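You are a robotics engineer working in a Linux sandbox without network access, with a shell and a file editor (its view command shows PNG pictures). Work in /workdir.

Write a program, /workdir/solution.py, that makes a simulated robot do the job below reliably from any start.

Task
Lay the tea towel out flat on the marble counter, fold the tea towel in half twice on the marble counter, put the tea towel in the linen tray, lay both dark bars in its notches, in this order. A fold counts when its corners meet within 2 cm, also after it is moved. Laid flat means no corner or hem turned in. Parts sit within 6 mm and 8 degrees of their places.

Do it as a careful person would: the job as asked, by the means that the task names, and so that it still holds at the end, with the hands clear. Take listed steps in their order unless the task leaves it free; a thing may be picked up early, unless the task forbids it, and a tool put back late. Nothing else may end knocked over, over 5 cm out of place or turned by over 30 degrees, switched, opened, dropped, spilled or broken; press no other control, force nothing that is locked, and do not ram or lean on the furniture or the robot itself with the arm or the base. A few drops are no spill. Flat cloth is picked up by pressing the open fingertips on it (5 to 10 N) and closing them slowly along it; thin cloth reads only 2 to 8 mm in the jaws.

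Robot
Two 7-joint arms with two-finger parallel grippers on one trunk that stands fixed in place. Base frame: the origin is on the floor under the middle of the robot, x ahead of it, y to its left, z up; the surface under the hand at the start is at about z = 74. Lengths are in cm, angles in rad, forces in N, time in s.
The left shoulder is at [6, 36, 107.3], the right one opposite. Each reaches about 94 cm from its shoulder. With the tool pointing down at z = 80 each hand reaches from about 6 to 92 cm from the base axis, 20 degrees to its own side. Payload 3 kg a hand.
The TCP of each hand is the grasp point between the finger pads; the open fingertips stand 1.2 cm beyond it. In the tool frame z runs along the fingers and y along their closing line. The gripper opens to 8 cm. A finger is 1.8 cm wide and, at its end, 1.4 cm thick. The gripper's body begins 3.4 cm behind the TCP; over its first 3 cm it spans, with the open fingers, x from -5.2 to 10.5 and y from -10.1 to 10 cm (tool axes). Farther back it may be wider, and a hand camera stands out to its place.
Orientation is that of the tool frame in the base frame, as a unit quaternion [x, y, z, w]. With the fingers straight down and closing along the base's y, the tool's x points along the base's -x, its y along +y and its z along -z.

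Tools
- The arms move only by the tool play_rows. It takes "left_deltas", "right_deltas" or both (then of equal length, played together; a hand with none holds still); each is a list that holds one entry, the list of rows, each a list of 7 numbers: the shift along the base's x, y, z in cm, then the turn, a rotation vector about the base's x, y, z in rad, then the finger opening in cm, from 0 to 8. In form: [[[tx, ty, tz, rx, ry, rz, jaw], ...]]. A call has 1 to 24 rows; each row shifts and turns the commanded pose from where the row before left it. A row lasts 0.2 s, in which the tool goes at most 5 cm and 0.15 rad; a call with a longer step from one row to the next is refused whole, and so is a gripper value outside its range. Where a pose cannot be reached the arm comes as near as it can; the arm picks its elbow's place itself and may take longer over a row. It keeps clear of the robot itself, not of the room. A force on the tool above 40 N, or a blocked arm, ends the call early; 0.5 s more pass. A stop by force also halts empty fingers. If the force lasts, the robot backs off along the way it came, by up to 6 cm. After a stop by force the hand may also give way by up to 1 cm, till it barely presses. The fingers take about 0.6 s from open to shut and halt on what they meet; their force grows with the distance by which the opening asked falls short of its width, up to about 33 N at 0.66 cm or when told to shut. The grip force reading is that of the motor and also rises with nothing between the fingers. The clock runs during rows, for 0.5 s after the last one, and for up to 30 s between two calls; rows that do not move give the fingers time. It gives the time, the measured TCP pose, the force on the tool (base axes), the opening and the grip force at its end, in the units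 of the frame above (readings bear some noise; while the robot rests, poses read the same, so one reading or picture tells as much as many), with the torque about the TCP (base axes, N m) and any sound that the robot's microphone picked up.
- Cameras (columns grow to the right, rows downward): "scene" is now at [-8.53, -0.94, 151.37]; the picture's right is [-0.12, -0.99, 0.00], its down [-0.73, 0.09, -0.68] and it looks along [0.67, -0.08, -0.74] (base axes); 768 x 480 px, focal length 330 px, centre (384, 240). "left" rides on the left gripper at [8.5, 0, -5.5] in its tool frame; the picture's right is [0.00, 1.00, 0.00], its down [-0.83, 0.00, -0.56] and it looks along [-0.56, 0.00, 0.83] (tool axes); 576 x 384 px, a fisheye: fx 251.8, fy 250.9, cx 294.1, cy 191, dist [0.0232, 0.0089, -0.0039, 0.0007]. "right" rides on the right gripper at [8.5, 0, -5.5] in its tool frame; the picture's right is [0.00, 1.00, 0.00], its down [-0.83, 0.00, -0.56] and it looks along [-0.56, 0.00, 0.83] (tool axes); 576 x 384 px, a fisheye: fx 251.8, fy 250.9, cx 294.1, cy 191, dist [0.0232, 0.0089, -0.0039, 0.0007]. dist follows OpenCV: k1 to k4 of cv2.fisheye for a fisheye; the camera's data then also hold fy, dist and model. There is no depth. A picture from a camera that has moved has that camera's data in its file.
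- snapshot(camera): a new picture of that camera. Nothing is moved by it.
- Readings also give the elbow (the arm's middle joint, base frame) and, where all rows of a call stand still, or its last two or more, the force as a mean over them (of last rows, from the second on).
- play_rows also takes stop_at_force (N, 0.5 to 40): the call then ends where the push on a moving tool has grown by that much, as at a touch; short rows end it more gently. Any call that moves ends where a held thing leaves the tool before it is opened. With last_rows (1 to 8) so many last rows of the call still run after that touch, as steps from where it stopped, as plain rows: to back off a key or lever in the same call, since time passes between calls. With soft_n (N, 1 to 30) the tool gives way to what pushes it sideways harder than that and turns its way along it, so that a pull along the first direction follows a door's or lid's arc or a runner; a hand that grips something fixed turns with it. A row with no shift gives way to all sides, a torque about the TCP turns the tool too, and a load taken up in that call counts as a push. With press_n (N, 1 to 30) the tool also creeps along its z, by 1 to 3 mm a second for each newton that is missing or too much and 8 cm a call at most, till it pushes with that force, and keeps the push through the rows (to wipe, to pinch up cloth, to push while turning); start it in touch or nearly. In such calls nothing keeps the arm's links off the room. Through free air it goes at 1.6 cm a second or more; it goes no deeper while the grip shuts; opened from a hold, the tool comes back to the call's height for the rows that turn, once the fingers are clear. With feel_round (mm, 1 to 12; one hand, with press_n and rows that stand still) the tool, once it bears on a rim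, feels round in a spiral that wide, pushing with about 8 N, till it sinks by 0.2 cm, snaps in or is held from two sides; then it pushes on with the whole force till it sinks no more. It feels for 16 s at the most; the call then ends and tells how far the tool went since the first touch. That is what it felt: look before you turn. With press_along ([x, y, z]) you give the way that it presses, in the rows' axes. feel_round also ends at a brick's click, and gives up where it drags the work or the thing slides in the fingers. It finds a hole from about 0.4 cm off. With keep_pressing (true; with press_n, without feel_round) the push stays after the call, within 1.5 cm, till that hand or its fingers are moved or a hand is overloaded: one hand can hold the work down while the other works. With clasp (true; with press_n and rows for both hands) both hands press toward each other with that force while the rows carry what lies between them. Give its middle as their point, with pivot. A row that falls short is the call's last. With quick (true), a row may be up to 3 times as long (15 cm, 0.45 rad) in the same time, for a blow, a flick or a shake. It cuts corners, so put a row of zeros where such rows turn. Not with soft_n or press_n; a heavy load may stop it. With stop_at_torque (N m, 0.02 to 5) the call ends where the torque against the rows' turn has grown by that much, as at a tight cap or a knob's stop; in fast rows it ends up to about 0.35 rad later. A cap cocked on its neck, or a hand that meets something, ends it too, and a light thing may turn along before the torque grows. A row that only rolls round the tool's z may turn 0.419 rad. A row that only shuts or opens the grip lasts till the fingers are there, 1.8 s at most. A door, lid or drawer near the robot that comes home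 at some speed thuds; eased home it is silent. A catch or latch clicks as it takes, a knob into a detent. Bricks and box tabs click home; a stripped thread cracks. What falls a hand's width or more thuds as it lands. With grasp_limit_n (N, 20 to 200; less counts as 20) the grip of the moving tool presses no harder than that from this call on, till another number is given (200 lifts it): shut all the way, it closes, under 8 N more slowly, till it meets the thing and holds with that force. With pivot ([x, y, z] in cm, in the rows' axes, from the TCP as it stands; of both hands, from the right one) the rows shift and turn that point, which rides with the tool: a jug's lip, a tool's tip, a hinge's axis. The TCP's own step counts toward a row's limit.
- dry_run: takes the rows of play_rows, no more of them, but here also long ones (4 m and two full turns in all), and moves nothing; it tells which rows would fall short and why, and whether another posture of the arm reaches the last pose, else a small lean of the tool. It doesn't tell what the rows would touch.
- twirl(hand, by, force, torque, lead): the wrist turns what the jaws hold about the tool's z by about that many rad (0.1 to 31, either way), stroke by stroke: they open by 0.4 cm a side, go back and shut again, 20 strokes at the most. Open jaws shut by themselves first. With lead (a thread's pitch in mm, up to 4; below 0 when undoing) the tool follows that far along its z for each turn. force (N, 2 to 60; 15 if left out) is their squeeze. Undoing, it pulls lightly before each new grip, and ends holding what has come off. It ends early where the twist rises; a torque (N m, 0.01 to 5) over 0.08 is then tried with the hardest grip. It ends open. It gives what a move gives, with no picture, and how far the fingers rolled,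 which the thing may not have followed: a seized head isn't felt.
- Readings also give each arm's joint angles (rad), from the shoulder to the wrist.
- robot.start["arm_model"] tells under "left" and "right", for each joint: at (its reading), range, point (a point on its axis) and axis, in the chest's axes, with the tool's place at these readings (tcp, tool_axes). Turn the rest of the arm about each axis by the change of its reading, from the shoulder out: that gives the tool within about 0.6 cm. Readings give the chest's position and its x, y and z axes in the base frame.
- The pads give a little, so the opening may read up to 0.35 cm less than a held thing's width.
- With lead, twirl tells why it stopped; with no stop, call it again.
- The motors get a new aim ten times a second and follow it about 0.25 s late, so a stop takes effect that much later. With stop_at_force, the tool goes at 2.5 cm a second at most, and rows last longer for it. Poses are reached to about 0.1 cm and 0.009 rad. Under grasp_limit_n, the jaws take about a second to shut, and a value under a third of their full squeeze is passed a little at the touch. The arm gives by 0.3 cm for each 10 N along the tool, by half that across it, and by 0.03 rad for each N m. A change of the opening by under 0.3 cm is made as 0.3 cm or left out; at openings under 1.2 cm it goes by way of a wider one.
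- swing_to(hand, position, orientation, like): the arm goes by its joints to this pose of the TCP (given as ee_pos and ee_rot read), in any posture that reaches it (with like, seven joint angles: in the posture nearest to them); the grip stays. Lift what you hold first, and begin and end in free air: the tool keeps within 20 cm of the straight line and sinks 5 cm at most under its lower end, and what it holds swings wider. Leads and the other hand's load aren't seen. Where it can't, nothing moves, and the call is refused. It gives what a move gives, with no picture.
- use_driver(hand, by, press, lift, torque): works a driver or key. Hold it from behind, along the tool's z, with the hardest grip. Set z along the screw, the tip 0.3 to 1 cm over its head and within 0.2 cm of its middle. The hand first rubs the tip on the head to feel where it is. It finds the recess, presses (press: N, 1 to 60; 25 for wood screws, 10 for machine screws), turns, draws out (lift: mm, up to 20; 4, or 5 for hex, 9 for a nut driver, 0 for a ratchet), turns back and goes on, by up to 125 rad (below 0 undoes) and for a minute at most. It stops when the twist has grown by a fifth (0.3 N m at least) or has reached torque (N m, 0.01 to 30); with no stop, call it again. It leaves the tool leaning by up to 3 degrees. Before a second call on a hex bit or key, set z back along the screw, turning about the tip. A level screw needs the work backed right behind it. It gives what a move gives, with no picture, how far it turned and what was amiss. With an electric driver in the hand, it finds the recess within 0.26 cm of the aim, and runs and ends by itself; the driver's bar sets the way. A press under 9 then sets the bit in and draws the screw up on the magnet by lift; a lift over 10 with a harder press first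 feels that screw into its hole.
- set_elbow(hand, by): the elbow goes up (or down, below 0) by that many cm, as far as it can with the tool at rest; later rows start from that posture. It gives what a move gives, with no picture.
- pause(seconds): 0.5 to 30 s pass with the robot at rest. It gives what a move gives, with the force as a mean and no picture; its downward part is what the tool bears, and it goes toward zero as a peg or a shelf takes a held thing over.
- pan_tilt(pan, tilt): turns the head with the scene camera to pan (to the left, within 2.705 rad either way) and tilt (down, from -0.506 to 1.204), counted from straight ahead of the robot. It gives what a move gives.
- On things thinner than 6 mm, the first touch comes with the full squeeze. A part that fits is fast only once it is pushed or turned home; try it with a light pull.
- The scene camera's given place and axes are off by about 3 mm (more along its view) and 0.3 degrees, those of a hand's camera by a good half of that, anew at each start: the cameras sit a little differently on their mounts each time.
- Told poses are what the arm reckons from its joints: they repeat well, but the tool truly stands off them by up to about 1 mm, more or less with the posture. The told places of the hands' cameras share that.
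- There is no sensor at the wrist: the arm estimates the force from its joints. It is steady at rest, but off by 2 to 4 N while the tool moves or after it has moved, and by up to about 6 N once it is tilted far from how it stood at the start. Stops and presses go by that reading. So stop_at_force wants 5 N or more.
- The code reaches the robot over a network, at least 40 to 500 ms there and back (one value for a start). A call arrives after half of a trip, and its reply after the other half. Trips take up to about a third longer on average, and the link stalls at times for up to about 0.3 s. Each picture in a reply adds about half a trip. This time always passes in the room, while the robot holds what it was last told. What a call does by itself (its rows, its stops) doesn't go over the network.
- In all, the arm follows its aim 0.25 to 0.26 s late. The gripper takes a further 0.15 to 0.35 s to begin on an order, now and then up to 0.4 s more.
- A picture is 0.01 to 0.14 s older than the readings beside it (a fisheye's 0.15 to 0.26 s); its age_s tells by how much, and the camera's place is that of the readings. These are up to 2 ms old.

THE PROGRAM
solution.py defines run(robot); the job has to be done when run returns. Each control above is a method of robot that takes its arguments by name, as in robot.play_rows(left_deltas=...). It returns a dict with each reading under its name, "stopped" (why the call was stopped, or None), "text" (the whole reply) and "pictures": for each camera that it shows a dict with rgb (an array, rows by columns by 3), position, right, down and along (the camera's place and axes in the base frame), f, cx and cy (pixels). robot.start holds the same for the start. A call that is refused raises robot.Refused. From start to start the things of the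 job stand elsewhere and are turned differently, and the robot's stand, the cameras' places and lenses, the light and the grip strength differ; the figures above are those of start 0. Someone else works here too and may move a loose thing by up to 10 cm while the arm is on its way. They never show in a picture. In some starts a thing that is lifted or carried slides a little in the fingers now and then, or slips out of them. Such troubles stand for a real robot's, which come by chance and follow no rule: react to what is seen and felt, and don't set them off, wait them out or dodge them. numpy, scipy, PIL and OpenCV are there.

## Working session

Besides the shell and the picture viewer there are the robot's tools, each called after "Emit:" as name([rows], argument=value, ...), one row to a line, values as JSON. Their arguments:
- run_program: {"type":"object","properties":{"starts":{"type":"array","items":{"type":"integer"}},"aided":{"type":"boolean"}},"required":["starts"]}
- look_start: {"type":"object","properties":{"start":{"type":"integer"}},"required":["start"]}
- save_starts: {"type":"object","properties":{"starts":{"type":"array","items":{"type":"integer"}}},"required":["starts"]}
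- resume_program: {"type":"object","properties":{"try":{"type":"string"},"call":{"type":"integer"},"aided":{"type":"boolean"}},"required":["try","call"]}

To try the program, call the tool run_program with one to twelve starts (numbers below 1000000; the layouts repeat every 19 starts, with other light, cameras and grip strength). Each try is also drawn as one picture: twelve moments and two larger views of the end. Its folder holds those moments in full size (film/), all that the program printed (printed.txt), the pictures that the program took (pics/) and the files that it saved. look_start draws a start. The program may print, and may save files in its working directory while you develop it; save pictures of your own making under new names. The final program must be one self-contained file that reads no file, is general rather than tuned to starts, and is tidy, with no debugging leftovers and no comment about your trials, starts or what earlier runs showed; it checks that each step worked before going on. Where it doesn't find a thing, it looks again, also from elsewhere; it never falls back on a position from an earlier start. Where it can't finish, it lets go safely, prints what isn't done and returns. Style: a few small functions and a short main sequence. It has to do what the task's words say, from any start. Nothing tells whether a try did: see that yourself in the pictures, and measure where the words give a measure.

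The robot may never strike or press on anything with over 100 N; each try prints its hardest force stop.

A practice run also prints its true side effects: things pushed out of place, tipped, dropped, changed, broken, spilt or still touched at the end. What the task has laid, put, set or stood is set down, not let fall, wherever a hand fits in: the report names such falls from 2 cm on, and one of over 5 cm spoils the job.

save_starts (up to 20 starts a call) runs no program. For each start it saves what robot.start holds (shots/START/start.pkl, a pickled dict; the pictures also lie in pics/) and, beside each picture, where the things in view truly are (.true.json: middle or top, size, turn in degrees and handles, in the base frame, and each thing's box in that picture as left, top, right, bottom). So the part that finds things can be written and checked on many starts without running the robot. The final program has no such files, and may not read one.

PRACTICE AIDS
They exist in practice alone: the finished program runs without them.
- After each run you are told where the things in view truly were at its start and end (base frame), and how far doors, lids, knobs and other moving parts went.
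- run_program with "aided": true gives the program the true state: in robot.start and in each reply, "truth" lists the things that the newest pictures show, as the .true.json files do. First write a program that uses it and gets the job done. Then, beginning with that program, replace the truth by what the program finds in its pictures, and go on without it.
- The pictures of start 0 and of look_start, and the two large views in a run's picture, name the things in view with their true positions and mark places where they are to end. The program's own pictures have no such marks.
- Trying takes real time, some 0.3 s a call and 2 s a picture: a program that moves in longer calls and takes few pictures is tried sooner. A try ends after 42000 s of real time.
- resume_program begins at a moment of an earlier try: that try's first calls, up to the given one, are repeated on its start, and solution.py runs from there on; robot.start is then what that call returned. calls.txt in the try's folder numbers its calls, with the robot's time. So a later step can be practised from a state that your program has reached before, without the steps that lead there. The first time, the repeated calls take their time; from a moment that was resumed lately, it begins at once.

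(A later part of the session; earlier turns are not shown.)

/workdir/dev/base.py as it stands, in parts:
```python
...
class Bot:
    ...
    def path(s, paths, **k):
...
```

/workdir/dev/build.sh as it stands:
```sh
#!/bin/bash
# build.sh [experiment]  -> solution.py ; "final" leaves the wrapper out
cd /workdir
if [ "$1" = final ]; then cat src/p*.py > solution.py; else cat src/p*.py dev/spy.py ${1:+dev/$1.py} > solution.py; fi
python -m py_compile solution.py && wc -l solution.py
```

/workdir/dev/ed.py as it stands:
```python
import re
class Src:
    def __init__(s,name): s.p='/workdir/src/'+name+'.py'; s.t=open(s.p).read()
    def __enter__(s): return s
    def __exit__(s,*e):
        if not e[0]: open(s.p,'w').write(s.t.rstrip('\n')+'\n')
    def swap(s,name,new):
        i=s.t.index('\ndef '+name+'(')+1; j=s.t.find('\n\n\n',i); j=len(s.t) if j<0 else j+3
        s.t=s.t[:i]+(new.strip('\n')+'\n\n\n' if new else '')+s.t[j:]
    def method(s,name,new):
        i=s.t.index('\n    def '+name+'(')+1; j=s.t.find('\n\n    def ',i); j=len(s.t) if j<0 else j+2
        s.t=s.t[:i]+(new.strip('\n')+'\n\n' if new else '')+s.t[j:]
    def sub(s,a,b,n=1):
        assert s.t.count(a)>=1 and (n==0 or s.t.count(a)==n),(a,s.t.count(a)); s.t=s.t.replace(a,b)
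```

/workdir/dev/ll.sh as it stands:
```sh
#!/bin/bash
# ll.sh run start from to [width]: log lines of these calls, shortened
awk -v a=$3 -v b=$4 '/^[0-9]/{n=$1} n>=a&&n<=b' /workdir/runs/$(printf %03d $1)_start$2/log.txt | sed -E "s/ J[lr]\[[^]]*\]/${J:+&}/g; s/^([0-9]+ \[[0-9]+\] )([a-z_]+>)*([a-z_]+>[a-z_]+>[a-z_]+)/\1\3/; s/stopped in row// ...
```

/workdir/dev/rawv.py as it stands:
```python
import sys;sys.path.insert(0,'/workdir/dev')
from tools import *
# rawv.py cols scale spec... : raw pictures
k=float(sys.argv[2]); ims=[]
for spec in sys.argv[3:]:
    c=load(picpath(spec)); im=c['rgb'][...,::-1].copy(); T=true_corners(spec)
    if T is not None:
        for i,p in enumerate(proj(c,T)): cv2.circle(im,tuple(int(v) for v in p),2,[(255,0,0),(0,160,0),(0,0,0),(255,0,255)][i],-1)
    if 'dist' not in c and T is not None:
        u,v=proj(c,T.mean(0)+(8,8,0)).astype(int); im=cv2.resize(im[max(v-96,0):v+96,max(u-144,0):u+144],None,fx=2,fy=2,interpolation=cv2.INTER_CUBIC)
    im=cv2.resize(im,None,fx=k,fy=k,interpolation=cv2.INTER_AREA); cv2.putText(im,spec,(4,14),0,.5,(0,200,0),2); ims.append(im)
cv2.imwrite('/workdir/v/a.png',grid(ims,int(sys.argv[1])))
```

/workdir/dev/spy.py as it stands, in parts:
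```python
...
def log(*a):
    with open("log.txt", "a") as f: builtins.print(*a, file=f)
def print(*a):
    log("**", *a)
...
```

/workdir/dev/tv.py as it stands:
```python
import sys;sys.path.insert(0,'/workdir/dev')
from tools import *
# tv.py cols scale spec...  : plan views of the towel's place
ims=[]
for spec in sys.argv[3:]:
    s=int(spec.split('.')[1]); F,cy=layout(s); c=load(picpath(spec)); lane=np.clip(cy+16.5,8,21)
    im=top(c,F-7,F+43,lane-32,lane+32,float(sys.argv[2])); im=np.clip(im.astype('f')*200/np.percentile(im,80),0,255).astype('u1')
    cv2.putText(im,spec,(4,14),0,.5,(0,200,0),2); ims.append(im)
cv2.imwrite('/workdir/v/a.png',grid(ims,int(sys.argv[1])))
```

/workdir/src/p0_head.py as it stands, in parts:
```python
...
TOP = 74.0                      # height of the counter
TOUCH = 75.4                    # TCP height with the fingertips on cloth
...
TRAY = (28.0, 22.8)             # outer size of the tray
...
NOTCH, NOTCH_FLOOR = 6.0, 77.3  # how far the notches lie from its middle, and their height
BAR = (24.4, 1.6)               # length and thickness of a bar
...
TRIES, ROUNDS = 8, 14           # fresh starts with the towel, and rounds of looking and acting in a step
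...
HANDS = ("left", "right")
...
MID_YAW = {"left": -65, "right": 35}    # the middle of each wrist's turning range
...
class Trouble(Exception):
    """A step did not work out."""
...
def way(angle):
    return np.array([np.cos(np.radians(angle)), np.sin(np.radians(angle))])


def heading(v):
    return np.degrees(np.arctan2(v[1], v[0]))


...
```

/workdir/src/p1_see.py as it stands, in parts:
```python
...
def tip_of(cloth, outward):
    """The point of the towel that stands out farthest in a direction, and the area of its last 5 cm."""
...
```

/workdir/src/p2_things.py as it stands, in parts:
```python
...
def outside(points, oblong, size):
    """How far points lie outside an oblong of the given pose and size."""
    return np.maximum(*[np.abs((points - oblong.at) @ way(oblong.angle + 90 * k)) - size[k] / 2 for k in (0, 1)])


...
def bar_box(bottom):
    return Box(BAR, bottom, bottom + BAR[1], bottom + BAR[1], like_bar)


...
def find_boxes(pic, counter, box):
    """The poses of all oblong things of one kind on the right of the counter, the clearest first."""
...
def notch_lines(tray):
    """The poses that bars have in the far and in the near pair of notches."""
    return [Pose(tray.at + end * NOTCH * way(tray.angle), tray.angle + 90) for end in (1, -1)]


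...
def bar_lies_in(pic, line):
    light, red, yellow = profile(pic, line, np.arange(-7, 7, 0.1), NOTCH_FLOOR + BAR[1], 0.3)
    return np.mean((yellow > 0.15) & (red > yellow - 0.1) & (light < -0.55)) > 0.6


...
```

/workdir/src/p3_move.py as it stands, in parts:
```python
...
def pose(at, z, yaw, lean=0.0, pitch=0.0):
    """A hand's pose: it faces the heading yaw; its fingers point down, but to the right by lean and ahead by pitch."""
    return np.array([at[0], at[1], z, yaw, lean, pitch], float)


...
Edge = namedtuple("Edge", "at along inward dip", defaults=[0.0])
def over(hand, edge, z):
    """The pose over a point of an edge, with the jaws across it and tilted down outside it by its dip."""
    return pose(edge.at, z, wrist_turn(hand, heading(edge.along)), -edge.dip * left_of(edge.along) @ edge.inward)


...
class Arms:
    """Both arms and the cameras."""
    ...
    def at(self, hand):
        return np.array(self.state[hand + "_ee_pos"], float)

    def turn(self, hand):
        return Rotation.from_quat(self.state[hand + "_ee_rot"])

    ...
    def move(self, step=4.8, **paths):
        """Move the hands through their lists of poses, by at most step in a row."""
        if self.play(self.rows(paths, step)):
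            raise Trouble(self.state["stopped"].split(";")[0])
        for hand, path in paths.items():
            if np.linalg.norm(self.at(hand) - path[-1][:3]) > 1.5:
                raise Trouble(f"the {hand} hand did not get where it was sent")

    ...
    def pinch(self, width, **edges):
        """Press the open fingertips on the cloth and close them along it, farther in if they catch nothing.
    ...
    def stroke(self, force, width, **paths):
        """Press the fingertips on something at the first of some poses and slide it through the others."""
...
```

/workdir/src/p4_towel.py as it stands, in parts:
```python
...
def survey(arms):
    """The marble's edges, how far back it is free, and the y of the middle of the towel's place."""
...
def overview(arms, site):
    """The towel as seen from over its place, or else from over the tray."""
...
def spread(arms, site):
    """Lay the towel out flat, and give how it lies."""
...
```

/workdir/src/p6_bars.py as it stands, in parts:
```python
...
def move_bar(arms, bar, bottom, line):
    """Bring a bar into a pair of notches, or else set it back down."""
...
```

```bash
cd /workdir; cat > dev/f2q.py <<'EOF'
import sys,re,glob,numpy as np
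rows=[]
for run in sys.argv[1:]:
  for d in sorted(glob.glob(f'runs/{int(run):03d}_start*')):
    T=None; who=last=''; r=None
    try: L=open(d+'/log.txt').read().split('\n')
    except: continue
    for l in L:
        if l[:1].isdigit():
            last,who=who,l.split()[2]
            if 'fold_once' in who and 'fold_once' not in last: S=T; r=None
            if 'fold_again' in who and 'fold_again' not in last:
                A,B=S[:,0].argsort()[:2],S[:,0].argsort()[2:]
                nl,nr=A[np.argsort(-S[A,1])]; fl,fr=B[np.argsort(-S[B,1])]; o=[fr,nr,nl,fl]
                r=dict(name=d[5:].replace('_start','.'),sk=sk,f1=T[o],flat=S[o]); rows.append(r)
        if l.startswith('      T'): T=np.array(eval(l.split()[1]))
        if l.startswith('   fit_sheet'): sk=float(l.split()[4])
        if l.startswith('   in_order'): sd=eval(l.split('sides ')[1])
        if l.startswith('   fit_pack') and r:
            k='tray' if 'right' in look else 'pack'
            if k not in r: r[k]=T[o]; r[k+'sd']=sd
        if l.startswith('   pack') and r: r.setdefault(k+'top',eval(l.split('] [')[0][8:]+']'))
        if l[:1].isdigit() and '>look' in l: look=l
import pickle; pickle.dump(rows,open('/tmp/f2.pk','wb'))
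sp=lambda T,n=3:np.linalg.norm((T[:,None]-T)[...,:n],axis=2).max()
R=[r for r in rows if 'pack' in r]
for r in R:
    P=r['pack']; F=r['f1']; b=P[:2].mean(0)
    s=f"{r['name']} sk{r['sk']:+.1f} Ldy{F[3,1]-F[2,1]:+.1f} Rdy{F[0,1]-F[1,1]:+.1f} | split{P[2,0]-P[3,0]:+.1f},{P[2,1]-P[3,1]:+.1f} mid{P[2:,0].mean()-b[0]:+.1f},{P[2:,1].mean()-b[1]:+.1f} z{P[2,2]-74:.1f},{P[3,2]-74:.1f} {sp(P,2):.1f}/{sp(P):.1f} w{r['packsd'][0]:.1f} {r.get('packtop','')}"
    if 'tray' in r: s+=f" | {sp(r['tray'],2):.1f}/{sp(r['tray']):.1f}"
    print(s)
EOF
python dev/f2q.py 64 65 66 67 68 75
```

```text
064.204 sk+0.9 Ldy+0.2 Rdy+0.0 | split+0.3,-0.8 mid+0.0,-0.3 z0.3,1.2 0.9/1.2 w17.8 [0.1, -0.3]
064.205 sk+0.6 Ldy-0.1 Rdy-0.7 | split+0.3,-1.3 mid+0.2,+0.0 z1.1,1.5 1.3/1.6 w17.4 [-0.0, 1.0]
064.206 sk+0.7 Ldy+0.0 Rdy-0.7 | split+0.1,-0.5 mid+0.2,-0.1 z1.3,1.4 0.5/1.3 w17.1 [-0.2, -0.2] | 1.3/1.7
064.207 sk+0.4 Ldy+0.2 Rdy-0.8 | split+0.1,-0.5 mid-0.4,+0.5 z1.5,1.7 1.2/2.0 w17.7 [0.2, 0.5] | 3.7/4.0
064.209 sk+0.3 Ldy-0.2 Rdy-0.2 | split-0.1,+0.0 mid+1.0,-0.9 z0.6,0.7 1.5/1.6 w18.2 [1.3, -0.2] | 2.0/2.0
064.210 sk+0.8 Ldy+0.1 Rdy-0.1 | split-0.1,-0.9 mid-0.1,-0.3 z0.3,1.7 0.9/1.7 w17.2 [-0.0, -0.4]
064.211 sk+0.2 Ldy-0.1 Rdy-0.5 | split+0.0,-0.2 mid-0.0,+0.2 z1.4,1.6 0.5/1.6 w17.4 [0.0, 0.1]
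064.212 sk+0.5 Ldy-0.1 Rdy-1.0 | split+0.9,-1.2 mid-0.3,-0.2 z1.1,1.8 1.5/1.9 w17.9 [0.1, 0.4] | 9.9/9.9
064.213 sk+0.5 Ldy-0.2 Rdy-0.3 | split-0.8,-2.0 mid-0.0,+1.2 z1.3,1.0 2.2/2.4 w17.0 [0.6, 0.0] | 3.4/3.4
064.214 sk+0.7 Ldy+0.0 Rdy-0.1 | split+0.7,-1.3 mid+0.5,-0.8 z0.1,1.2 1.7/1.8 w17.8 [0.2, 0.3] | 1.4/1.8
064.215 sk+0.6 Ldy+0.9 Rdy+0.4 | split+1.8,+4.7 mid+1.3,+2.0 z0.4,0.3 5.1/5.1 w17.8 [0.2, 0.6] | 5.5/5.5
065.216 sk+0.5 Ldy-0.1 Rdy-0.8 | split+0.2,-1.0 mid-0.5,+0.1 z1.1,1.2 1.0/1.4 w17.2 [0.1, 0.2] | 4.9/4.9
065.217 sk+0.5 Ldy-0.3 Rdy-0.2 | split+0.3,-1.2 mid-0.1,-0.1 z0.9,1.1 1.2/1.3 w17.0 [0.2, 0.4] | 9.8/10.2
065.219 sk+0.7 Ldy+0.0 Rdy+0.0 | split+0.3,-1.3 mid-0.0,-0.2 z0.8,1.1 1.3/1.4 w17.1 [-0.1, 0.5]
065.220 sk+0.2 Ldy+0.0 Rdy-0.9 | split+0.5,-1.1 mid+0.8,-1.0 z1.1,2.1 2.0/2.2 w17.9 [0.8, 0.3] | 3.8/3.8
065.221 sk+0.3 Ldy-0.3 Rdy-0.6 | split+0.3,-1.3 mid+0.1,+0.5 z1.3,1.6 1.3/2.0 w16.8 [0.2, 0.6]
065.224 sk+0.6 Ldy+0.0 Rdy-0.2 | split+0.1,-0.7 mid-0.4,+0.3 z0.7,1.3 0.8/1.4 w17.3 [0.1, 0.0] | 8.3/8.3
065.225 sk+0.0 Ldy+0.6 Rdy-0.3 | split+0.8,+0.2 mid+0.0,+0.2 z1.4,1.9 0.8/1.9 w17.1 [0.1, -0.5]
065.226 sk+0.4 Ldy-0.3 Rdy-0.9 | split-0.6,-0.9 mid-0.2,+0.5 z1.2,2.4 1.1/2.3 w17.4 [-0.1, 0.4] | 1.9/2.8
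065.227 sk+0.5 Ldy-0.1 Rdy-1.0 | split+0.3,-1.6 mid+0.4,-0.4 z1.7,2.1 1.7/2.2 w17.7 [0.1, 1.1] | 5.3/5.3
065.228 sk+0.6 Ldy+0.0 Rdy+0.1 | split-0.4,-1.2 mid+0.4,-0.7 z0.7,1.9 1.4/1.9 w17.0 [0.2, -0.3] | 7.7/7.8
066.229 sk+0.4 Ldy-0.3 Rdy-1.0 | split+0.0,-0.7 mid-0.4,-0.1 z1.4,1.5 0.7/1.5 w17.5 [-0.0, -0.1]
066.230 sk+0.5 Ldy+0.2 Rdy-0.1 | split+0.0,-0.6 mid-0.2,+0.2 z0.7,1.0 0.6/1.1 w17.4 [0.2, -0.1]
066.231 sk+0.4 Ldy+0.2 Rdy-0.3 | split+0.2,-0.8 mid+0.0,-0.6 z0.1,1.4 1.1/1.5 w17.5 [0.1, -0.2]
066.233 sk+0.7 Ldy-0.3 Rdy-0.3 | split+0.7,-1.6 mid+0.8,-0.3 z0.9,1.4 1.7/1.8 w18.3 [0.5, 1.1]
066.234 sk+0.5 Ldy+0.5 Rdy-0.7 | split-0.2,-0.6 mid-0.1,+0.9 z0.3,1.5 1.5/2.1 w17.2 [1.2, -0.1]
066.235 sk+0.6 Ldy+1.1 Rdy+0.4 | split-0.1,+0.8 mid-0.2,+0.2 z0.4,1.5 0.8/1.5 w17.1 [0.1, -0.3]
066.236 sk+0.2 Ldy-0.3 Rdy-0.3 | split+0.6,-1.5 mid+0.2,-0.2 z0.9,1.4 1.6/1.7 w17.7 [-0.1, 0.9]
066.238 sk+0.3 Ldy-0.2 Rdy-0.6 | split-0.1,-0.7 mid-0.2,+0.6 z1.8,1.6 1.0/1.8 w17.2 [-0.1, 0.6]
066.239 sk+0.4 Ldy+0.0 Rdy-0.6 | split+0.9,-1.2 mid+0.2,-1.0 z0.1,1.2 1.8/1.9 w17.6 [0.2, 0.3]
066.240 sk+0.6 Ldy-0.1 Rdy-0.1 | split+0.1,-1.0 mid-0.4,+0.1 z0.4,1.6 1.0/1.7 w17.5 [0.1, -0.1]
066.241 sk+0.7 Ldy-0.4 Rdy-1.1 | split+0.9,-1.5 mid-0.3,+0.2 z1.4,1.9 1.7/2.2 w18.2 [0.2, 0.8]
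067.242 sk+0.8 Ldy+0.3 Rdy+0.2 | split-0.7,-1.0 mid+0.4,+0.5 z1.3,1.9 1.4/1.9 w17.2 [0.4, -0.3] | 2.0/2.6
067.243 sk+0.5 Ldy-0.1 Rdy-0.2 | split+0.3,-1.1 mid-0.1,+0.0 z0.8,1.2 1.1/1.3 w17.5 [-0.0, 0.3] | 1.1/1.2
067.244 sk+0.9 Ldy-0.1 Rdy+0.0 | split-0.3,-0.7 mid+0.1,+0.2 z1.1,1.3 0.8/1.0 w17.5 [0.2, 0.1]
067.245 sk+0.1 Ldy-0.1 Rdy-0.5 | split-0.2,-0.8 mid-0.3,+0.4 z1.2,1.5 1.0/1.7 w17.6 [0.1, 0.4] | 1.3/1.7
067.246 sk+0.7 Ldy-0.1 Rdy+0.0 | split-0.2,-0.8 mid+0.0,+0.2 z1.1,1.2 0.8/1.3 w17.9 [0.4, -0.1] | 1.3/1.7
067.247 sk+0.2 Ldy-0.3 Rdy-0.2 | split+0.5,-1.5 mid+0.2,-0.5 z0.8,1.3 1.6/1.7 w18.1 [0.3, 0.7] | 1.6/1.8
067.248 sk+0.5 Ldy+0.1 Rdy-0.3 | split-0.2,-0.7 mid-0.2,-0.2 z0.7,1.7 0.7/1.6 w17.2 [0.1, -0.4] | 1.1/2.1
067.250 sk+0.6 Ldy-0.1 Rdy-0.3 | split+0.7,-1.6 mid+0.2,+0.5 z1.2,1.4 1.7/1.9 w17.7 [-0.0, 0.9] | 2.0/2.2
067.251 sk+0.6 Ldy-0.1 Rdy-0.2 | split+0.3,-1.1 mid+0.1,+0.1 z1.2,1.4 1.1/1.5 w17.9 [0.0, 0.5] | 1.4/1.8
067.252 sk+0.5 Ldy-0.4 Rdy-0.3 | split+1.0,-1.8 mid+0.8,-1.1 z0.9,1.4 2.5/2.6 w18.4 [0.7, 1.1] | 2.1/2.2
067.253 sk+0.2 Ldy+0.1 Rdy+0.5 | split+0.1,+0.2 mid-1.0,+1.0 z1.8,2.2 1.8/2.6 w17.1 [0.1, 0.9] | 1.7/2.4
068.255 sk+1.0 Ldy-0.2 Rdy-0.2 | split+0.6,-1.3 mid+0.2,-0.2 z0.9,1.1 1.4/1.4 w17.9 [0.2, 0.6]
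068.257 sk+0.7 Ldy-1.3 Rdy-0.5 | split-0.3,-1.0 mid-0.4,-0.4 z0.4,0.7 1.1/1.1 w17.7 [0.0, -0.5] | 5.3/6.1
068.258 sk+1.1 Ldy+0.2 Rdy-0.5 | split+0.9,-1.1 mid+0.7,-0.4 z0.8,1.6 1.5/1.6 w18.1 [-0.0, 0.6] | 2.0/2.2
068.259 sk+1.1 Ldy+0.0 Rdy+0.0 | split-0.2,-0.8 mid+0.1,+0.1 z1.2,1.4 0.8/1.4 w17.2 [0.1, -0.1] | 6.7/6.9
068.260 sk+0.8 Ldy-0.7 Rdy-1.0 | split+3.0,-2.7 mid+1.4,-1.4 z0.1,0.9 4.3/4.3 w17.5 [-0.1, 2.4]
068.261 sk+1.0 Ldy+0.0 Rdy-0.1 | split+0.2,-1.0 mid-0.1,-0.1 z0.3,1.4 1.0/1.5 w17.7 [0.0, -0.0] | 6.1/6.1
068.263 sk+1.1 Ldy+0.0 Rdy-0.1 | split-0.3,-0.5 mid-0.1,+0.3 z1.3,1.6 0.6/1.6 w17.4 [0.1, -0.1]
068.265 sk+1.0 Ldy-0.1 Rdy+0.0 | split-0.2,-0.9 mid+0.1,+0.6 z1.1,1.2 1.1/1.5 w17.6 [0.5, 0.9]
075.266 sk+0.3 Ldy+0.1 Rdy-0.1 | split+0.2,-0.9 mid+0.1,-1.1 z0.1,1.4 1.6/1.7 w17.8 [0.2, -0.2] | 1.2/1.5
075.267 sk+0.7 Ldy-0.2 Rdy-1.0 | split+0.2,-0.9 mid-0.5,-0.2 z1.1,1.9 1.0/1.9 w17.7 [0.0, -0.4] | 0.9/1.7
075.268 sk+0.6 Ldy-0.1 Rdy-1.0 | split-0.1,-0.7 mid-0.5,-0.8 z0.3,1.6 1.5/1.6 w17.2 [-0.1, -0.3] | 1.0/1.4
075.271 sk+0.9 Ldy+1.2 Rdy+0.6 | split+0.7,-0.4 mid+0.2,-0.3 z0.1,1.4 3.0/3.0 w18.5 [1.2, -0.4] | 3.5/3.5
075.272 sk+0.4 Ldy-0.2 Rdy-0.4 | split+0.6,-1.0 mid+0.7,-1.2 z0.3,1.2 2.1/2.1 w17.9 [0.5, -0.2] | 1.9/2.0
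075.273 sk+0.5 Ldy+0.3 Rdy-0.6 | split+0.1,-0.6 mid-0.4,-0.4 z0.2,1.2 0.8/1.2 w17.7 [-0.1, -0.4] | 1.5/2.4
075.275 sk+1.0 Ldy-0.3 Rdy-0.5 | split+0.8,-1.7 mid-0.1,+0.2 z0.1,1.7 1.9/2.5 w18.1 [-0.1, 1.1] | 1.9/2.5
075.276 sk+0.3 Ldy-0.2 Rdy-0.4 | split-0.1,-0.9 mid-0.6,-0.5 z1.0,1.4 1.2/1.5 w17.5 [-0.1, -0.0] | 0.8/1.1
075.277 sk+0.4 Ldy-0.1 Rdy-0.3 | split+0.9,-1.7 mid+0.2,-0.2 z0.8,1.3 1.9/2.0 w17.8 [-0.1, 1.3] | 1.9/1.9
```

```bash
cd /workdir; python dev/rawv.py 3 1 75.275.104 75.277.79 75.272.81 75.276.133 75.267.79 75.273.84; python - <<'EOF'
import cv2,numpy as np
im=cv2.imread('/workdir/v/a.png'); h,w=384,576
t=[cv2.resize(im[r*h+10:r*h+210,c*w+120:c*w+400],None,fx=1.9,fy=1.9,interpolation=cv2.INTER_CUBIC) for r in (0,1) for c in (0,1,2)]
cv2.imwrite('/workdir/v/a.png',np.vstack([np.hstack(t[:3]),np.hstack(t[3:])]))
EOF
```

```text
(no output)
```

View /workdir/v/a.png

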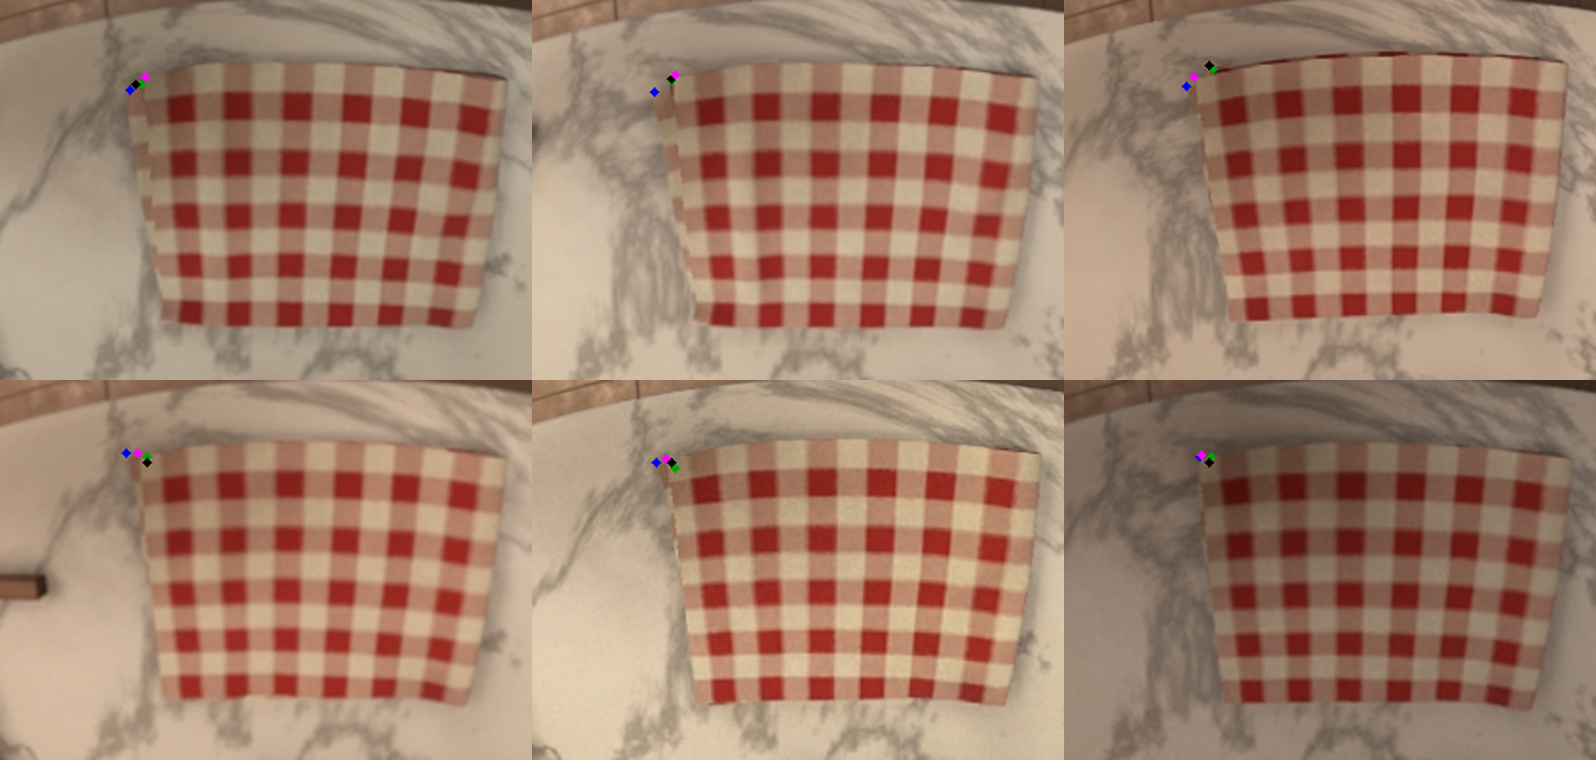

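```bash
cd /workdir; cat > dev/mateq.py <<'EOF'
import sys,re,glob,numpy as np
out=[]
for run in sys.argv[1:]:
  for d in sorted(glob.glob(f'runs/{int(run):03d}_start*')):
    L=open(d+'/log.txt').read().split('\n'); k=0
    for i,l in enumerate(L):
        if l[:1].isdigit() and 'pinch_mate>view>see_cloth>look' in l:
            nxt=[x for x in L[i+1:i+40] if x[:1].isdigit()]; k+=1
            ok=any('lay_flat' in x for x in nxt[:16])
            top=[x.split()[1] for x in L[i+1:i+4] if 'lies_on_top' in x]
            if not ok: out.append(f"{run}.{d.split('start')[1]}.{l.split()[0]}"); print(out[-1],'pass',k,top,file=sys.stderr)
print(' '.join(out))
EOF
S=$(python dev/mateq.py 67 68 75); python dev/tv.py 6 4 $S
```

```text
67.253.42 pass 1 []
67.253.72 pass 2 []
68.254.103 pass 2 []
68.254.168 pass 3 []
68.262.107 pass 1 []
68.264.129 pass 2 []
68.264.159 pass 3 ['False']
68.264.194 pass 4 []
75.269.37 pass 1 []
75.269.73 pass 2 []
75.269.136 pass 3 []
75.270.37 pass 1 []
75.274.37 pass 1 []
75.274.67 pass 2 []
75.274.97 pass 3 []
```

View /workdir/v/a.png

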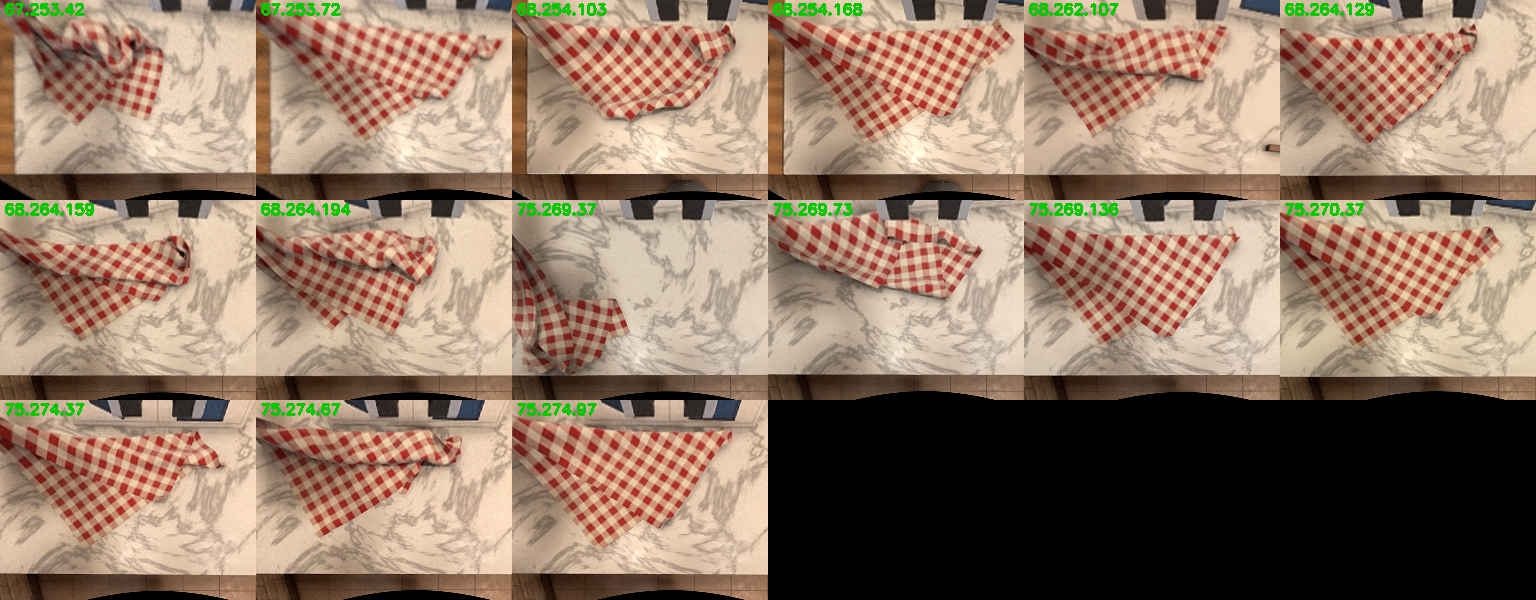

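```bash
cd /workdir; cat > dev/tuckq.py <<'EOF'
import sys,re,glob,numpy as np
out=[]
for run in sys.argv[1:]:
  for d in sorted(glob.glob(f'runs/{int(run):03d}_start*')):
    L=open(d+'/log.txt').read().split('\n'); prev=''
    for i,l in enumerate(L):
        if l[:1].isdigit():
            n=l.split()[0]
            for w in ('lay_flat','smooth','unskew','square_up'):
                if w in l: prev=w
        if l.startswith('      T'): T=np.array(eval(l.split()[1]))
        if l.startswith('   fit_sheet') and prev=='smooth' and float(l.split()[2])>1.15:
            q=np.array(eval(l.split('quad ')[1])); s=''
            for c in q:
                k=np.linalg.norm(T[:,:2]-c,axis=1).argmin(); s+=f' {np.linalg.norm(T[k,:2]-c):.1f}z{T[k,2]-74:.1f}'
            out.append(f"{run}.{d.split('start')[1]}.{n}"); print(out[-1],' '.join(l.split()[1:3]+l.split()[7:13]),s,file=sys.stderr)
print(' '.join(out))
EOF
python dev/tuckq.py 64 65 66 67 68 75 >/tmp/S
```

```text
64.207.72 U 1.32 flaw 0.23 tips [-0.4,0.4,0.0,0.2] sides [43.7,35.4,44.9,35.3]  1.0z-1.1 0.4z0.9 0.8z1.3 0.4z0.1
65.222.69 U 1.23 flaw 0.18 tips [-0.1,-0.1,0.3,0.4] sides [45.6,34.5,43.8,34.8]  0.4z1.3 0.2z0.3 0.8z0.1 0.5z0.3
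65.222.113 U 1.48 flaw 0.14 tips [-0.2,-0.1,0.2,0.3] sides [45.9,34.7,43.5,35.3]  0.2z1.1 0.4z0.6 0.6z0.1 0.7z0.3
65.222.200 U 1.18 flaw 0.17 tips [-0.0,-0.0,0.1,0.1] sides [45.5,34.5,43.8,35.1]  0.4z1.4 0.4z0.6 0.5z0.1 0.4z0.3
67.242.72 U 5.87 flaw 0.61 tips [0.0,-0.1,-0.1,5.0] sides [46.1,34.8,41.8,31.9]  0.2z0.1 0.9z0.1 0.4z0.1 0.5z0.1
67.242.85 U 5.88 flaw 0.61 tips [-0.0,-0.1,-0.1,5.0] sides [46.2,35.0,41.8,32.0]  0.3z0.1 1.0z0.1 0.5z0.1 0.6z0.1
67.242.98 U 5.73 flaw 0.60 tips [0.0,-0.2,-0.1,4.9] sides [46.1,35.0,41.7,32.1]  0.2z0.1 0.9z0.1 0.6z0.1 0.8z0.1
67.249.136 U 2.05 flaw 0.28 tips [0.5,-0.2,1.7,-0.1] sides [45.0,33.6,44.8,34.9]  0.5z0.1 0.6z0.1 4.3z0.1 0.1z0.1
67.249.177 U 2.04 flaw 0.29 tips [0.3,-0.3,1.7,-0.1] sides [45.3,33.4,44.4,35.1]  0.8z0.1 0.6z0.5 4.0z0.1 0.3z0.1
68.254.233 U 8.03 flaw 0.41 tips [-0.1,-0.5,1.2,-1.0] sides [46.2,37.4,37.0,35.7]  0.8z0.1 1.2z1.3 7.4z0.3 1.4z1.5
68.256.72 U 1.91 flaw 0.14 tips [-0.1,-0.2,-0.4,0.8] sides [45.9,36.1,43.1,34.4]  1.2z0.1 2.4z-0.1 1.6z0.1 1.7z0.1
68.256.85 U 1.69 flaw 0.13 tips [-1.5,-0.5,-0.3,0.4] sides [47.1,36.0,43.3,36.3]  2.8z0.0 2.2z0.0 1.7z0.1 1.4z0.1
68.256.98 U 2.00 flaw 0.14 tips [0.4,-0.7,-0.2,0.7] sides [46.6,36.3,43.0,33.9]  0.8z0.1 2.6z0.1 1.6z0.1 1.8z0.1
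68.256.111 U 1.62 flaw 0.13 tips [-1.4,-0.4,-0.2,0.4] sides [47.0,36.0,43.4,35.8]  2.7z0.0 2.5z0.0 1.9z0.1 1.6z0.1
68.262.169 U 3.87 flaw 0.47 tips [2.2,3.3,-1.2,-1.6] sides [43.5,32.9,46.6,31.5]  1.5z0.8 1.9z1.0 3.2z0.6 2.3z0.1
68.262.225 U 3.37 flaw 0.70 tips [2.3,2.9,-0.9,-1.5] sides [43.5,32.6,46.3,31.7]  1.2z0.9 1.4z0.9 3.0z0.1 2.4z0.1
75.270.97 U 1.96 flaw 0.40 tips [0.4,-0.2,0.6,-0.6] sides [45.9,33.0,46.6,35.3]  0.7z0.5 0.9z0.1 2.9z0.1 0.4z0.7
75.270.138 U 2.53 flaw 0.39 tips [0.4,-0.0,0.8,-0.5] sides [45.4,32.5,47.0,35.3]  0.7z0.6 0.7z0.1 3.4z0.1 0.4z0.6
75.270.198 U 4.13 flaw 0.39 tips [0.4,0.0,1.1,-0.6] sides [45.4,30.9,47.4,35.1]  1.1z0.8 0.7z0.1 5.0z0.9 0.2z0.7
75.274.157 U 1.53 flaw 0.40 tips [0.2,-0.4,0.5,-0.9] sides [45.5,35.7,43.9,35.6]  0.8z0.2 0.4z0.4 1.7z0.1 0.7z0.8
75.276.67 U 1.38 flaw 0.26 tips [-0.2,0.1,0.4,0.2] sides [45.1,34.8,43.6,35.2]  0.1z0.5 0.6z0.1 0.3z1.2 0.5z0.1
75.276.108 U 1.19 flaw 0.26 tips [-0.3,0.2,0.3,0.2] sides [45.5,34.9,43.8,35.3]  0.3z0.3 0.9z0.1 0.5z1.2 0.8z0.1
```

```bash
cd /workdir; cat dev/layq.py | head -30; dev/ll.sh 75 270 73 84 150; dev/ll.sh 75 270 116 123 150 | grep "  T"; echo; dev/ll.sh 75 270 176 183 150 | grep "  T"; echo;  dev/ll.sh 75 274 135 142 150 | grep "  T"; echo; dev/ll.sh 75 277 45 52 150 | grep "  T"
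```

```text
import sys,re,glob,numpy as np
f=lambda v:'('+','.join(f'{x:+.1f}' for x in v)+')'
for run in sys.argv[1:]:
  for d in sorted(glob.glob(f'runs/{int(run):03d}_start*'),key=lambda s:int(s.split('start')[1])):
    st=0; T=None
    for l in open(d+'/log.txt'):
        if l[0].isdigit():
            if st==1: H=T; st=2
            if 'lay_flat>rest' in l: st=1; n=l.split()[0]
        if l.startswith('      T'): T=np.array(eval(l.split()[1])); op=l.split()[2]
        if st==2 and (l.startswith('   fit_sheet') or l.startswith('   corners')):
            st=0; i=np.argsort(H[:,2]); lo=i[:2][np.argsort(-H[i[:2],1])]; hi=i[2:][np.argsort(-H[i[2:],1])]
            if H[lo,2].max()>85: continue
            print(run,d.split('start')[1],n,' '.join(f(H[a]-np.r_[H[b,:2],74]) for a,b in zip(lo,hi)),'->',' '.join(f((T[a]-T[b])[:2]) for a,b in zip(lo,hi)),op,l.split()[2] if 'fit' in l else '-', '<<' if min(T[lo,0]-T[hi,0])<33.5 else '')
73 [166] pinch>grip>shift R[54.9,8.2,75.4] F[-1,1,11] o0.25
      T [[46.1,23.7,74.4],[71.1,-6.5,74.6],[54.4,7.4,74.1],[68.6,42.4,82.6]] 0.5 83.7
74 [167] lay_flat>rise>move L[70.3,41.4,84.0] F[1,1,-1] o0.29 R[54.7,8.0,83.4] F[1,1,-1] o0.25
      T [[46.1,23.7,74.4],[71.1,-6.5,74.6],[54.2,7.3,82.1],[68.6,42.3,82.6]] 0.5 83.7
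75 [170] spread_by_corner>lay_flat>move L[54.2,30.6,115.1] F[0,1,-2] o0.29 R[54.4,-4.5,114.8] F[0,0,0] o0.25
      T [[57.0,34.3,79.7],[50.3,-7.7,82.4],[54.3,-5.5,113.5],[52.5,31.1,113.4]] 0.15 114.8
76 [172] spread_by_corner>lay_flat>feel L[54.2,33.5,115.0] F[-1,-3,0] o0.25 R[54.2,-7.5,115.0] F[2,4,-3] o0.25
      T [[54.7,34.4,79.3],[52.4,-9.0,81.9],[54.2,-8.5,113.7],[52.4,34.2,113.2]] 0.07 115.0
77 [175] spread_by_corner>lay_flat>move L[81.6,33.5,110.5] F[2,-2,-1] o0.25 R[81.7,-7.6,110.5] F[0,2,-2] o0.25
      T [[84.8,34.6,75.0],[76.6,-7.8,78.0],[82.1,-8.5,109.2],[80.0,34.0,108.6]] 0.09 110.6
78 [177] spread_by_corner>lay_flat>rest
      T [[84.2,34.2,74.9],[78.0,-8.6,77.9],[82.1,-8.5,109.2],[80.0,34.1,108.6]] 0.08 110.6
79 [180] spread_by_corner>lay_flat>move L[45.7,33.5,79.7] F[1,-1,-1] o0.25 R[45.7,-7.6,79.8] F[2,4,-2] o0.25
      T [[78.6,34.9,74.7],[75.3,-8.1,74.1],[45.6,-8.5,78.4],[44.2,34.6,77.2]] 0.93 79.8
80 [182] release>grip>shift L[45.7,33.6,79.8] F[1,1,0] o5.0 R[45.6,-7.6,79.8] F[0,1,-2] o4.97
      T [[78.5,34.9,74.7],[75.3,-8.1,74.1],[42.1,-8.9,74.1],[43.3,35.1,74.1]] 0.99 75.4
81 [184] release>rise>move L[45.8,33.6,88.0] F[0,1,-2] o5.0 R[45.6,-7.6,88.0] F[1,-1,-3] o4.97
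82 [187] spread>overview>move R[50.3,-31.0,104.0] F[0,-1,-3] o4.97
83 [189] overview>view>move L[52.2,15.0,107.0] F[0,1,-2] o1.48
84 [0] view>see_cloth>look left
   in_order [[42.8,35.5],[42.3,-10.1],[77.5,-10.9],[78.5,34.3]] sides [45.6,35.2,45.2,35.7]
   fit_sheet U 2.22 skew 1.15 std 0.061 flaw 0.53 tips [0.7,-0.2,0.8,-0.5] sides [46.1,32.8,46.5,34.6] quad [[44.0,35.7],[42.2,-10.4],[75.0,-11.4],[78
      T [[54.7,33.5,81.0],[51.3,-4.5,83.9],[54.3,-5.4,114.3],[54.2,31.0,114.9]] 0.16 115.2
      T [[55.7,35.3,80.9],[53.0,-7.0,83.7],[54.3,-8.5,114.3],[54.1,34.0,114.9]] 0.07 115.2
      T [[79.4,35.6,76.6],[79.1,-6.9,79.4],[81.8,-8.5,109.7],[81.6,34.1,110.6]] 0.09 110.8
      T [[83.3,35.5,76.6],[78.9,-6.8,79.4],[81.8,-8.5,109.8],[81.6,34.1,110.5]] 0.07 110.8
      T [[76.9,35.7,74.6],[74.0,-6.7,74.4],[45.7,-8.6,79.1],[45.7,34.0,79.7]] 0.9 80.0
      T [[76.9,35.7,74.6],[74.0,-6.7,74.4],[42.0,-9.5,74.1],[41.8,34.4,74.8]] 0.98 76.0

      T [[55.2,35.9,82.0],[53.0,-4.7,84.0],[54.2,-5.4,114.5],[54.2,31.5,114.9]] 0.16 115.7
      T [[56.6,36.0,81.7],[52.8,-5.0,83.8],[54.3,-8.4,114.6],[54.3,34.5,114.8]] 0.08 115.6
      T [[85.1,36.2,77.4],[78.4,-4.6,79.5],[81.8,-8.4,110.2],[81.6,34.5,110.4]] 0.11 111.2
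      T [[83.8,36.1,77.3],[79.9,-5.7,79.7],[81.7,-8.4,110.2],[81.6,34.5,110.4]] 0.08 111.2
      T [[76.6,36.0,74.7],[74.0,-6.2,75.0],[45.8,-8.5,79.4],[45.6,34.6,79.5]] 0.9 80.3
      T [[76.7,36.0,74.7],[74.0,-6.2,75.0],[41.8,-8.8,74.1],[42.3,34.5,75.1]] 0.98 75.8

      T [[56.3,33.7,81.3],[47.2,-7.9,81.6],[54.4,-5.6,114.9],[54.4,31.4,113.9]] 0.19 114.9
      T [[56.5,35.7,81.1],[53.1,-8.3,80.8],[54.3,-8.7,115.0],[54.5,34.4,114.0]] 0.09 115.0
      T [[79.3,36.0,76.8],[75.7,-8.1,76.7],[79.3,-8.8,110.5],[79.5,34.4,109.7]] 0.12 110.5
      T [[80.6,35.6,76.7],[75.7,-8.2,76.7],[79.3,-8.8,110.5],[79.5,34.4,109.6]] 0.12 110.5
      T [[76.4,35.8,74.8],[75.3,-7.8,74.1],[45.3,-8.7,79.7],[45.4,34.5,78.8]] 0.87 79.7
      T [[76.4,35.8,74.8],[75.2,-7.8,74.1],[41.8,-9.5,74.3],[41.7,34.8,74.2]] 0.95 76.3

      T [[54.2,27.6,114.5],[54.2,-10.8,113.7],[46.8,-12.2,81.9],[54.9,28.6,81.5]] 0.16 115.0
      T [[54.2,30.6,114.7],[54.2,-14.0,113.8],[53.0,-15.4,81.0],[56.3,29.5,81.4]] 0.1 115.2
      T [[82.2,30.6,110.1],[82.5,-14.0,109.2],[82.1,-15.2,76.4],[82.7,29.6,76.9]] 0.1 110.6
      T [[82.2,30.6,110.0],[82.5,-14.0,109.2],[82.7,-15.4,76.4],[83.8,29.7,76.9]] 0.11 110.5
      T [[45.6,30.6,79.4],[45.7,-14.0,78.4],[77.5,-15.6,74.1],[76.8,29.8,74.1]] 0.93 79.8
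      T [[42.3,30.5,74.6],[42.2,-13.9,74.2],[77.4,-15.6,74.1],[76.8,29.8,74.2]] 0.98 75.1
```

```bash
cd /workdir; cat > /tmp/e2.py <<'EOF'
import sys; sys.path.insert(0,'dev')
from ed import Src
with Src('p3_move') as s:
    s.sub('''    def attempts(self, count):''','''    def untwist(self, hand):
        """Bring an arm whose joints have wandered back to its plain posture, with the hand where it is."""
        if abs(self.state[hand + "_joint angles"][2]) > 0.4:
            with suppress(self.robot.Refused):
                self.state.update(self.robot.swing_to(hand=hand, position=self.at(hand).tolist(), like=POSTURE,
                                                      orientation=self.turn(hand).as_quat().tolist()))

    def attempts(self, count):''')
with Src('p0_head') as s:
    s.sub('DOWN = Rot', 'POSTURE = [0, 0, 0, 2.3, 0, 1, 0]       # joint angles with the elbow up\nDOWN = Rot')
with Src('p4_towel') as s:
    s.sub('''        cloth, sheet = overview(arms, site), None
''','''        cloth, sheet = overview(arms, site), None
        for hand in HANDS:
            arms.untwist(hand)
''')
with Src('p6_bars') as s:
    s.swap('fetch_bar','''
def fetch_bar(arms, site, pic, tray, line):
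    """Bring a bar that lies in no notch toward the given ones: one that fell into the tray, or the nearest loose one."""
    filled = [notches for notches in notch_lines(tray) if bar_lies_in(pic, notches)]
    loose = [bar for bar in find_boxes(pic, site, bar_box(TOP)) if outside(bar.at, tray, TRAY) > 0
             and all(abs((bar.at - notches.at) @ way(tray.angle)) > 5 for notches in filled)]
    for bar in find_boxes(pic, site, bar_box(NOTCH_FLOOR)) if len(filled + loose) < 2 else []:
        if outside(bar.at, tray, TRAY) < 0 and all(np.linalg.norm(bar.at - notches.at) > 3 for notches in filled):
            return move_bar(arms, bar, NOTCH_FLOOR - 0.3, line)
    if not loose:
        raise Trouble("a bar does not show")
    bar, *others = sorted(loose, key=lambda bar: bar.at[0])
    if outside(bar.at, tray, TRAY) < 3.9 or any(outside(bar.at, other, BAR) < 3 for other in others):
        return arms.stroke(5, 8, right=[pose(bar.at + (0, y), TOUCH + BAR[1], bar.angle - 90) for y in (0, 19)])
    return move_bar(arms, bar, TOP, line)
''')
EOF
python /tmp/e2.py
cat > dev/k1.py <<'EOF'
def pinch_tip(arms, hand, cloth, outward):
    along = way(MID_YAW[hand] + (heading(outward) - MID_YAW[hand] + 90) % 180 - 90)
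    edge = Edge(tip_of(cloth, outward)[0] - 3.5 * outward, along, np.zeros(2))
    arms.move(**{hand: [over(hand, edge, max(arms.at(hand)[2] - 8, 92))]})
    arms.pinch(5.4, **{hand: edge})
PASSES = [0]
_mate, _corners = pinch_mate, pinch_corners
def pinch_mate(arms, site):
    global pinch_corners
    PASSES[0] += 1
    if PASSES[0] > 1: return _mate(arms, site)
    pinch_corners = lambda *a, **k: True
    log("** first mate", _mate(arms, site)); pinch_corners = _corners
    return False
class Done(Exception): pass
def trial(robot):
    global smooth, unskew, square_up, ROUNDS
    def stop(*a): raise Done
    smooth = unskew = square_up = stop; ROUNDS = 4
    arms = Arms(robot); site = survey(arms)
    with suppress(Done, Trouble): spread(arms, site)
EOF
dev/build.sh k1; python - <<'EOF'
import numpy as np
for h,m in (('right',35),('left',-65)):
    print(h,[(o,m+(o-m+90)%180-90) for o in (-90,0,90,180)])
EOF
```

```text
1384 solution.py
right [(-90, 90), (0, 0), (90, 90), (180, 0)]
left [(-90, -90), (0, 0), (90, -90), (180, 0)]
```

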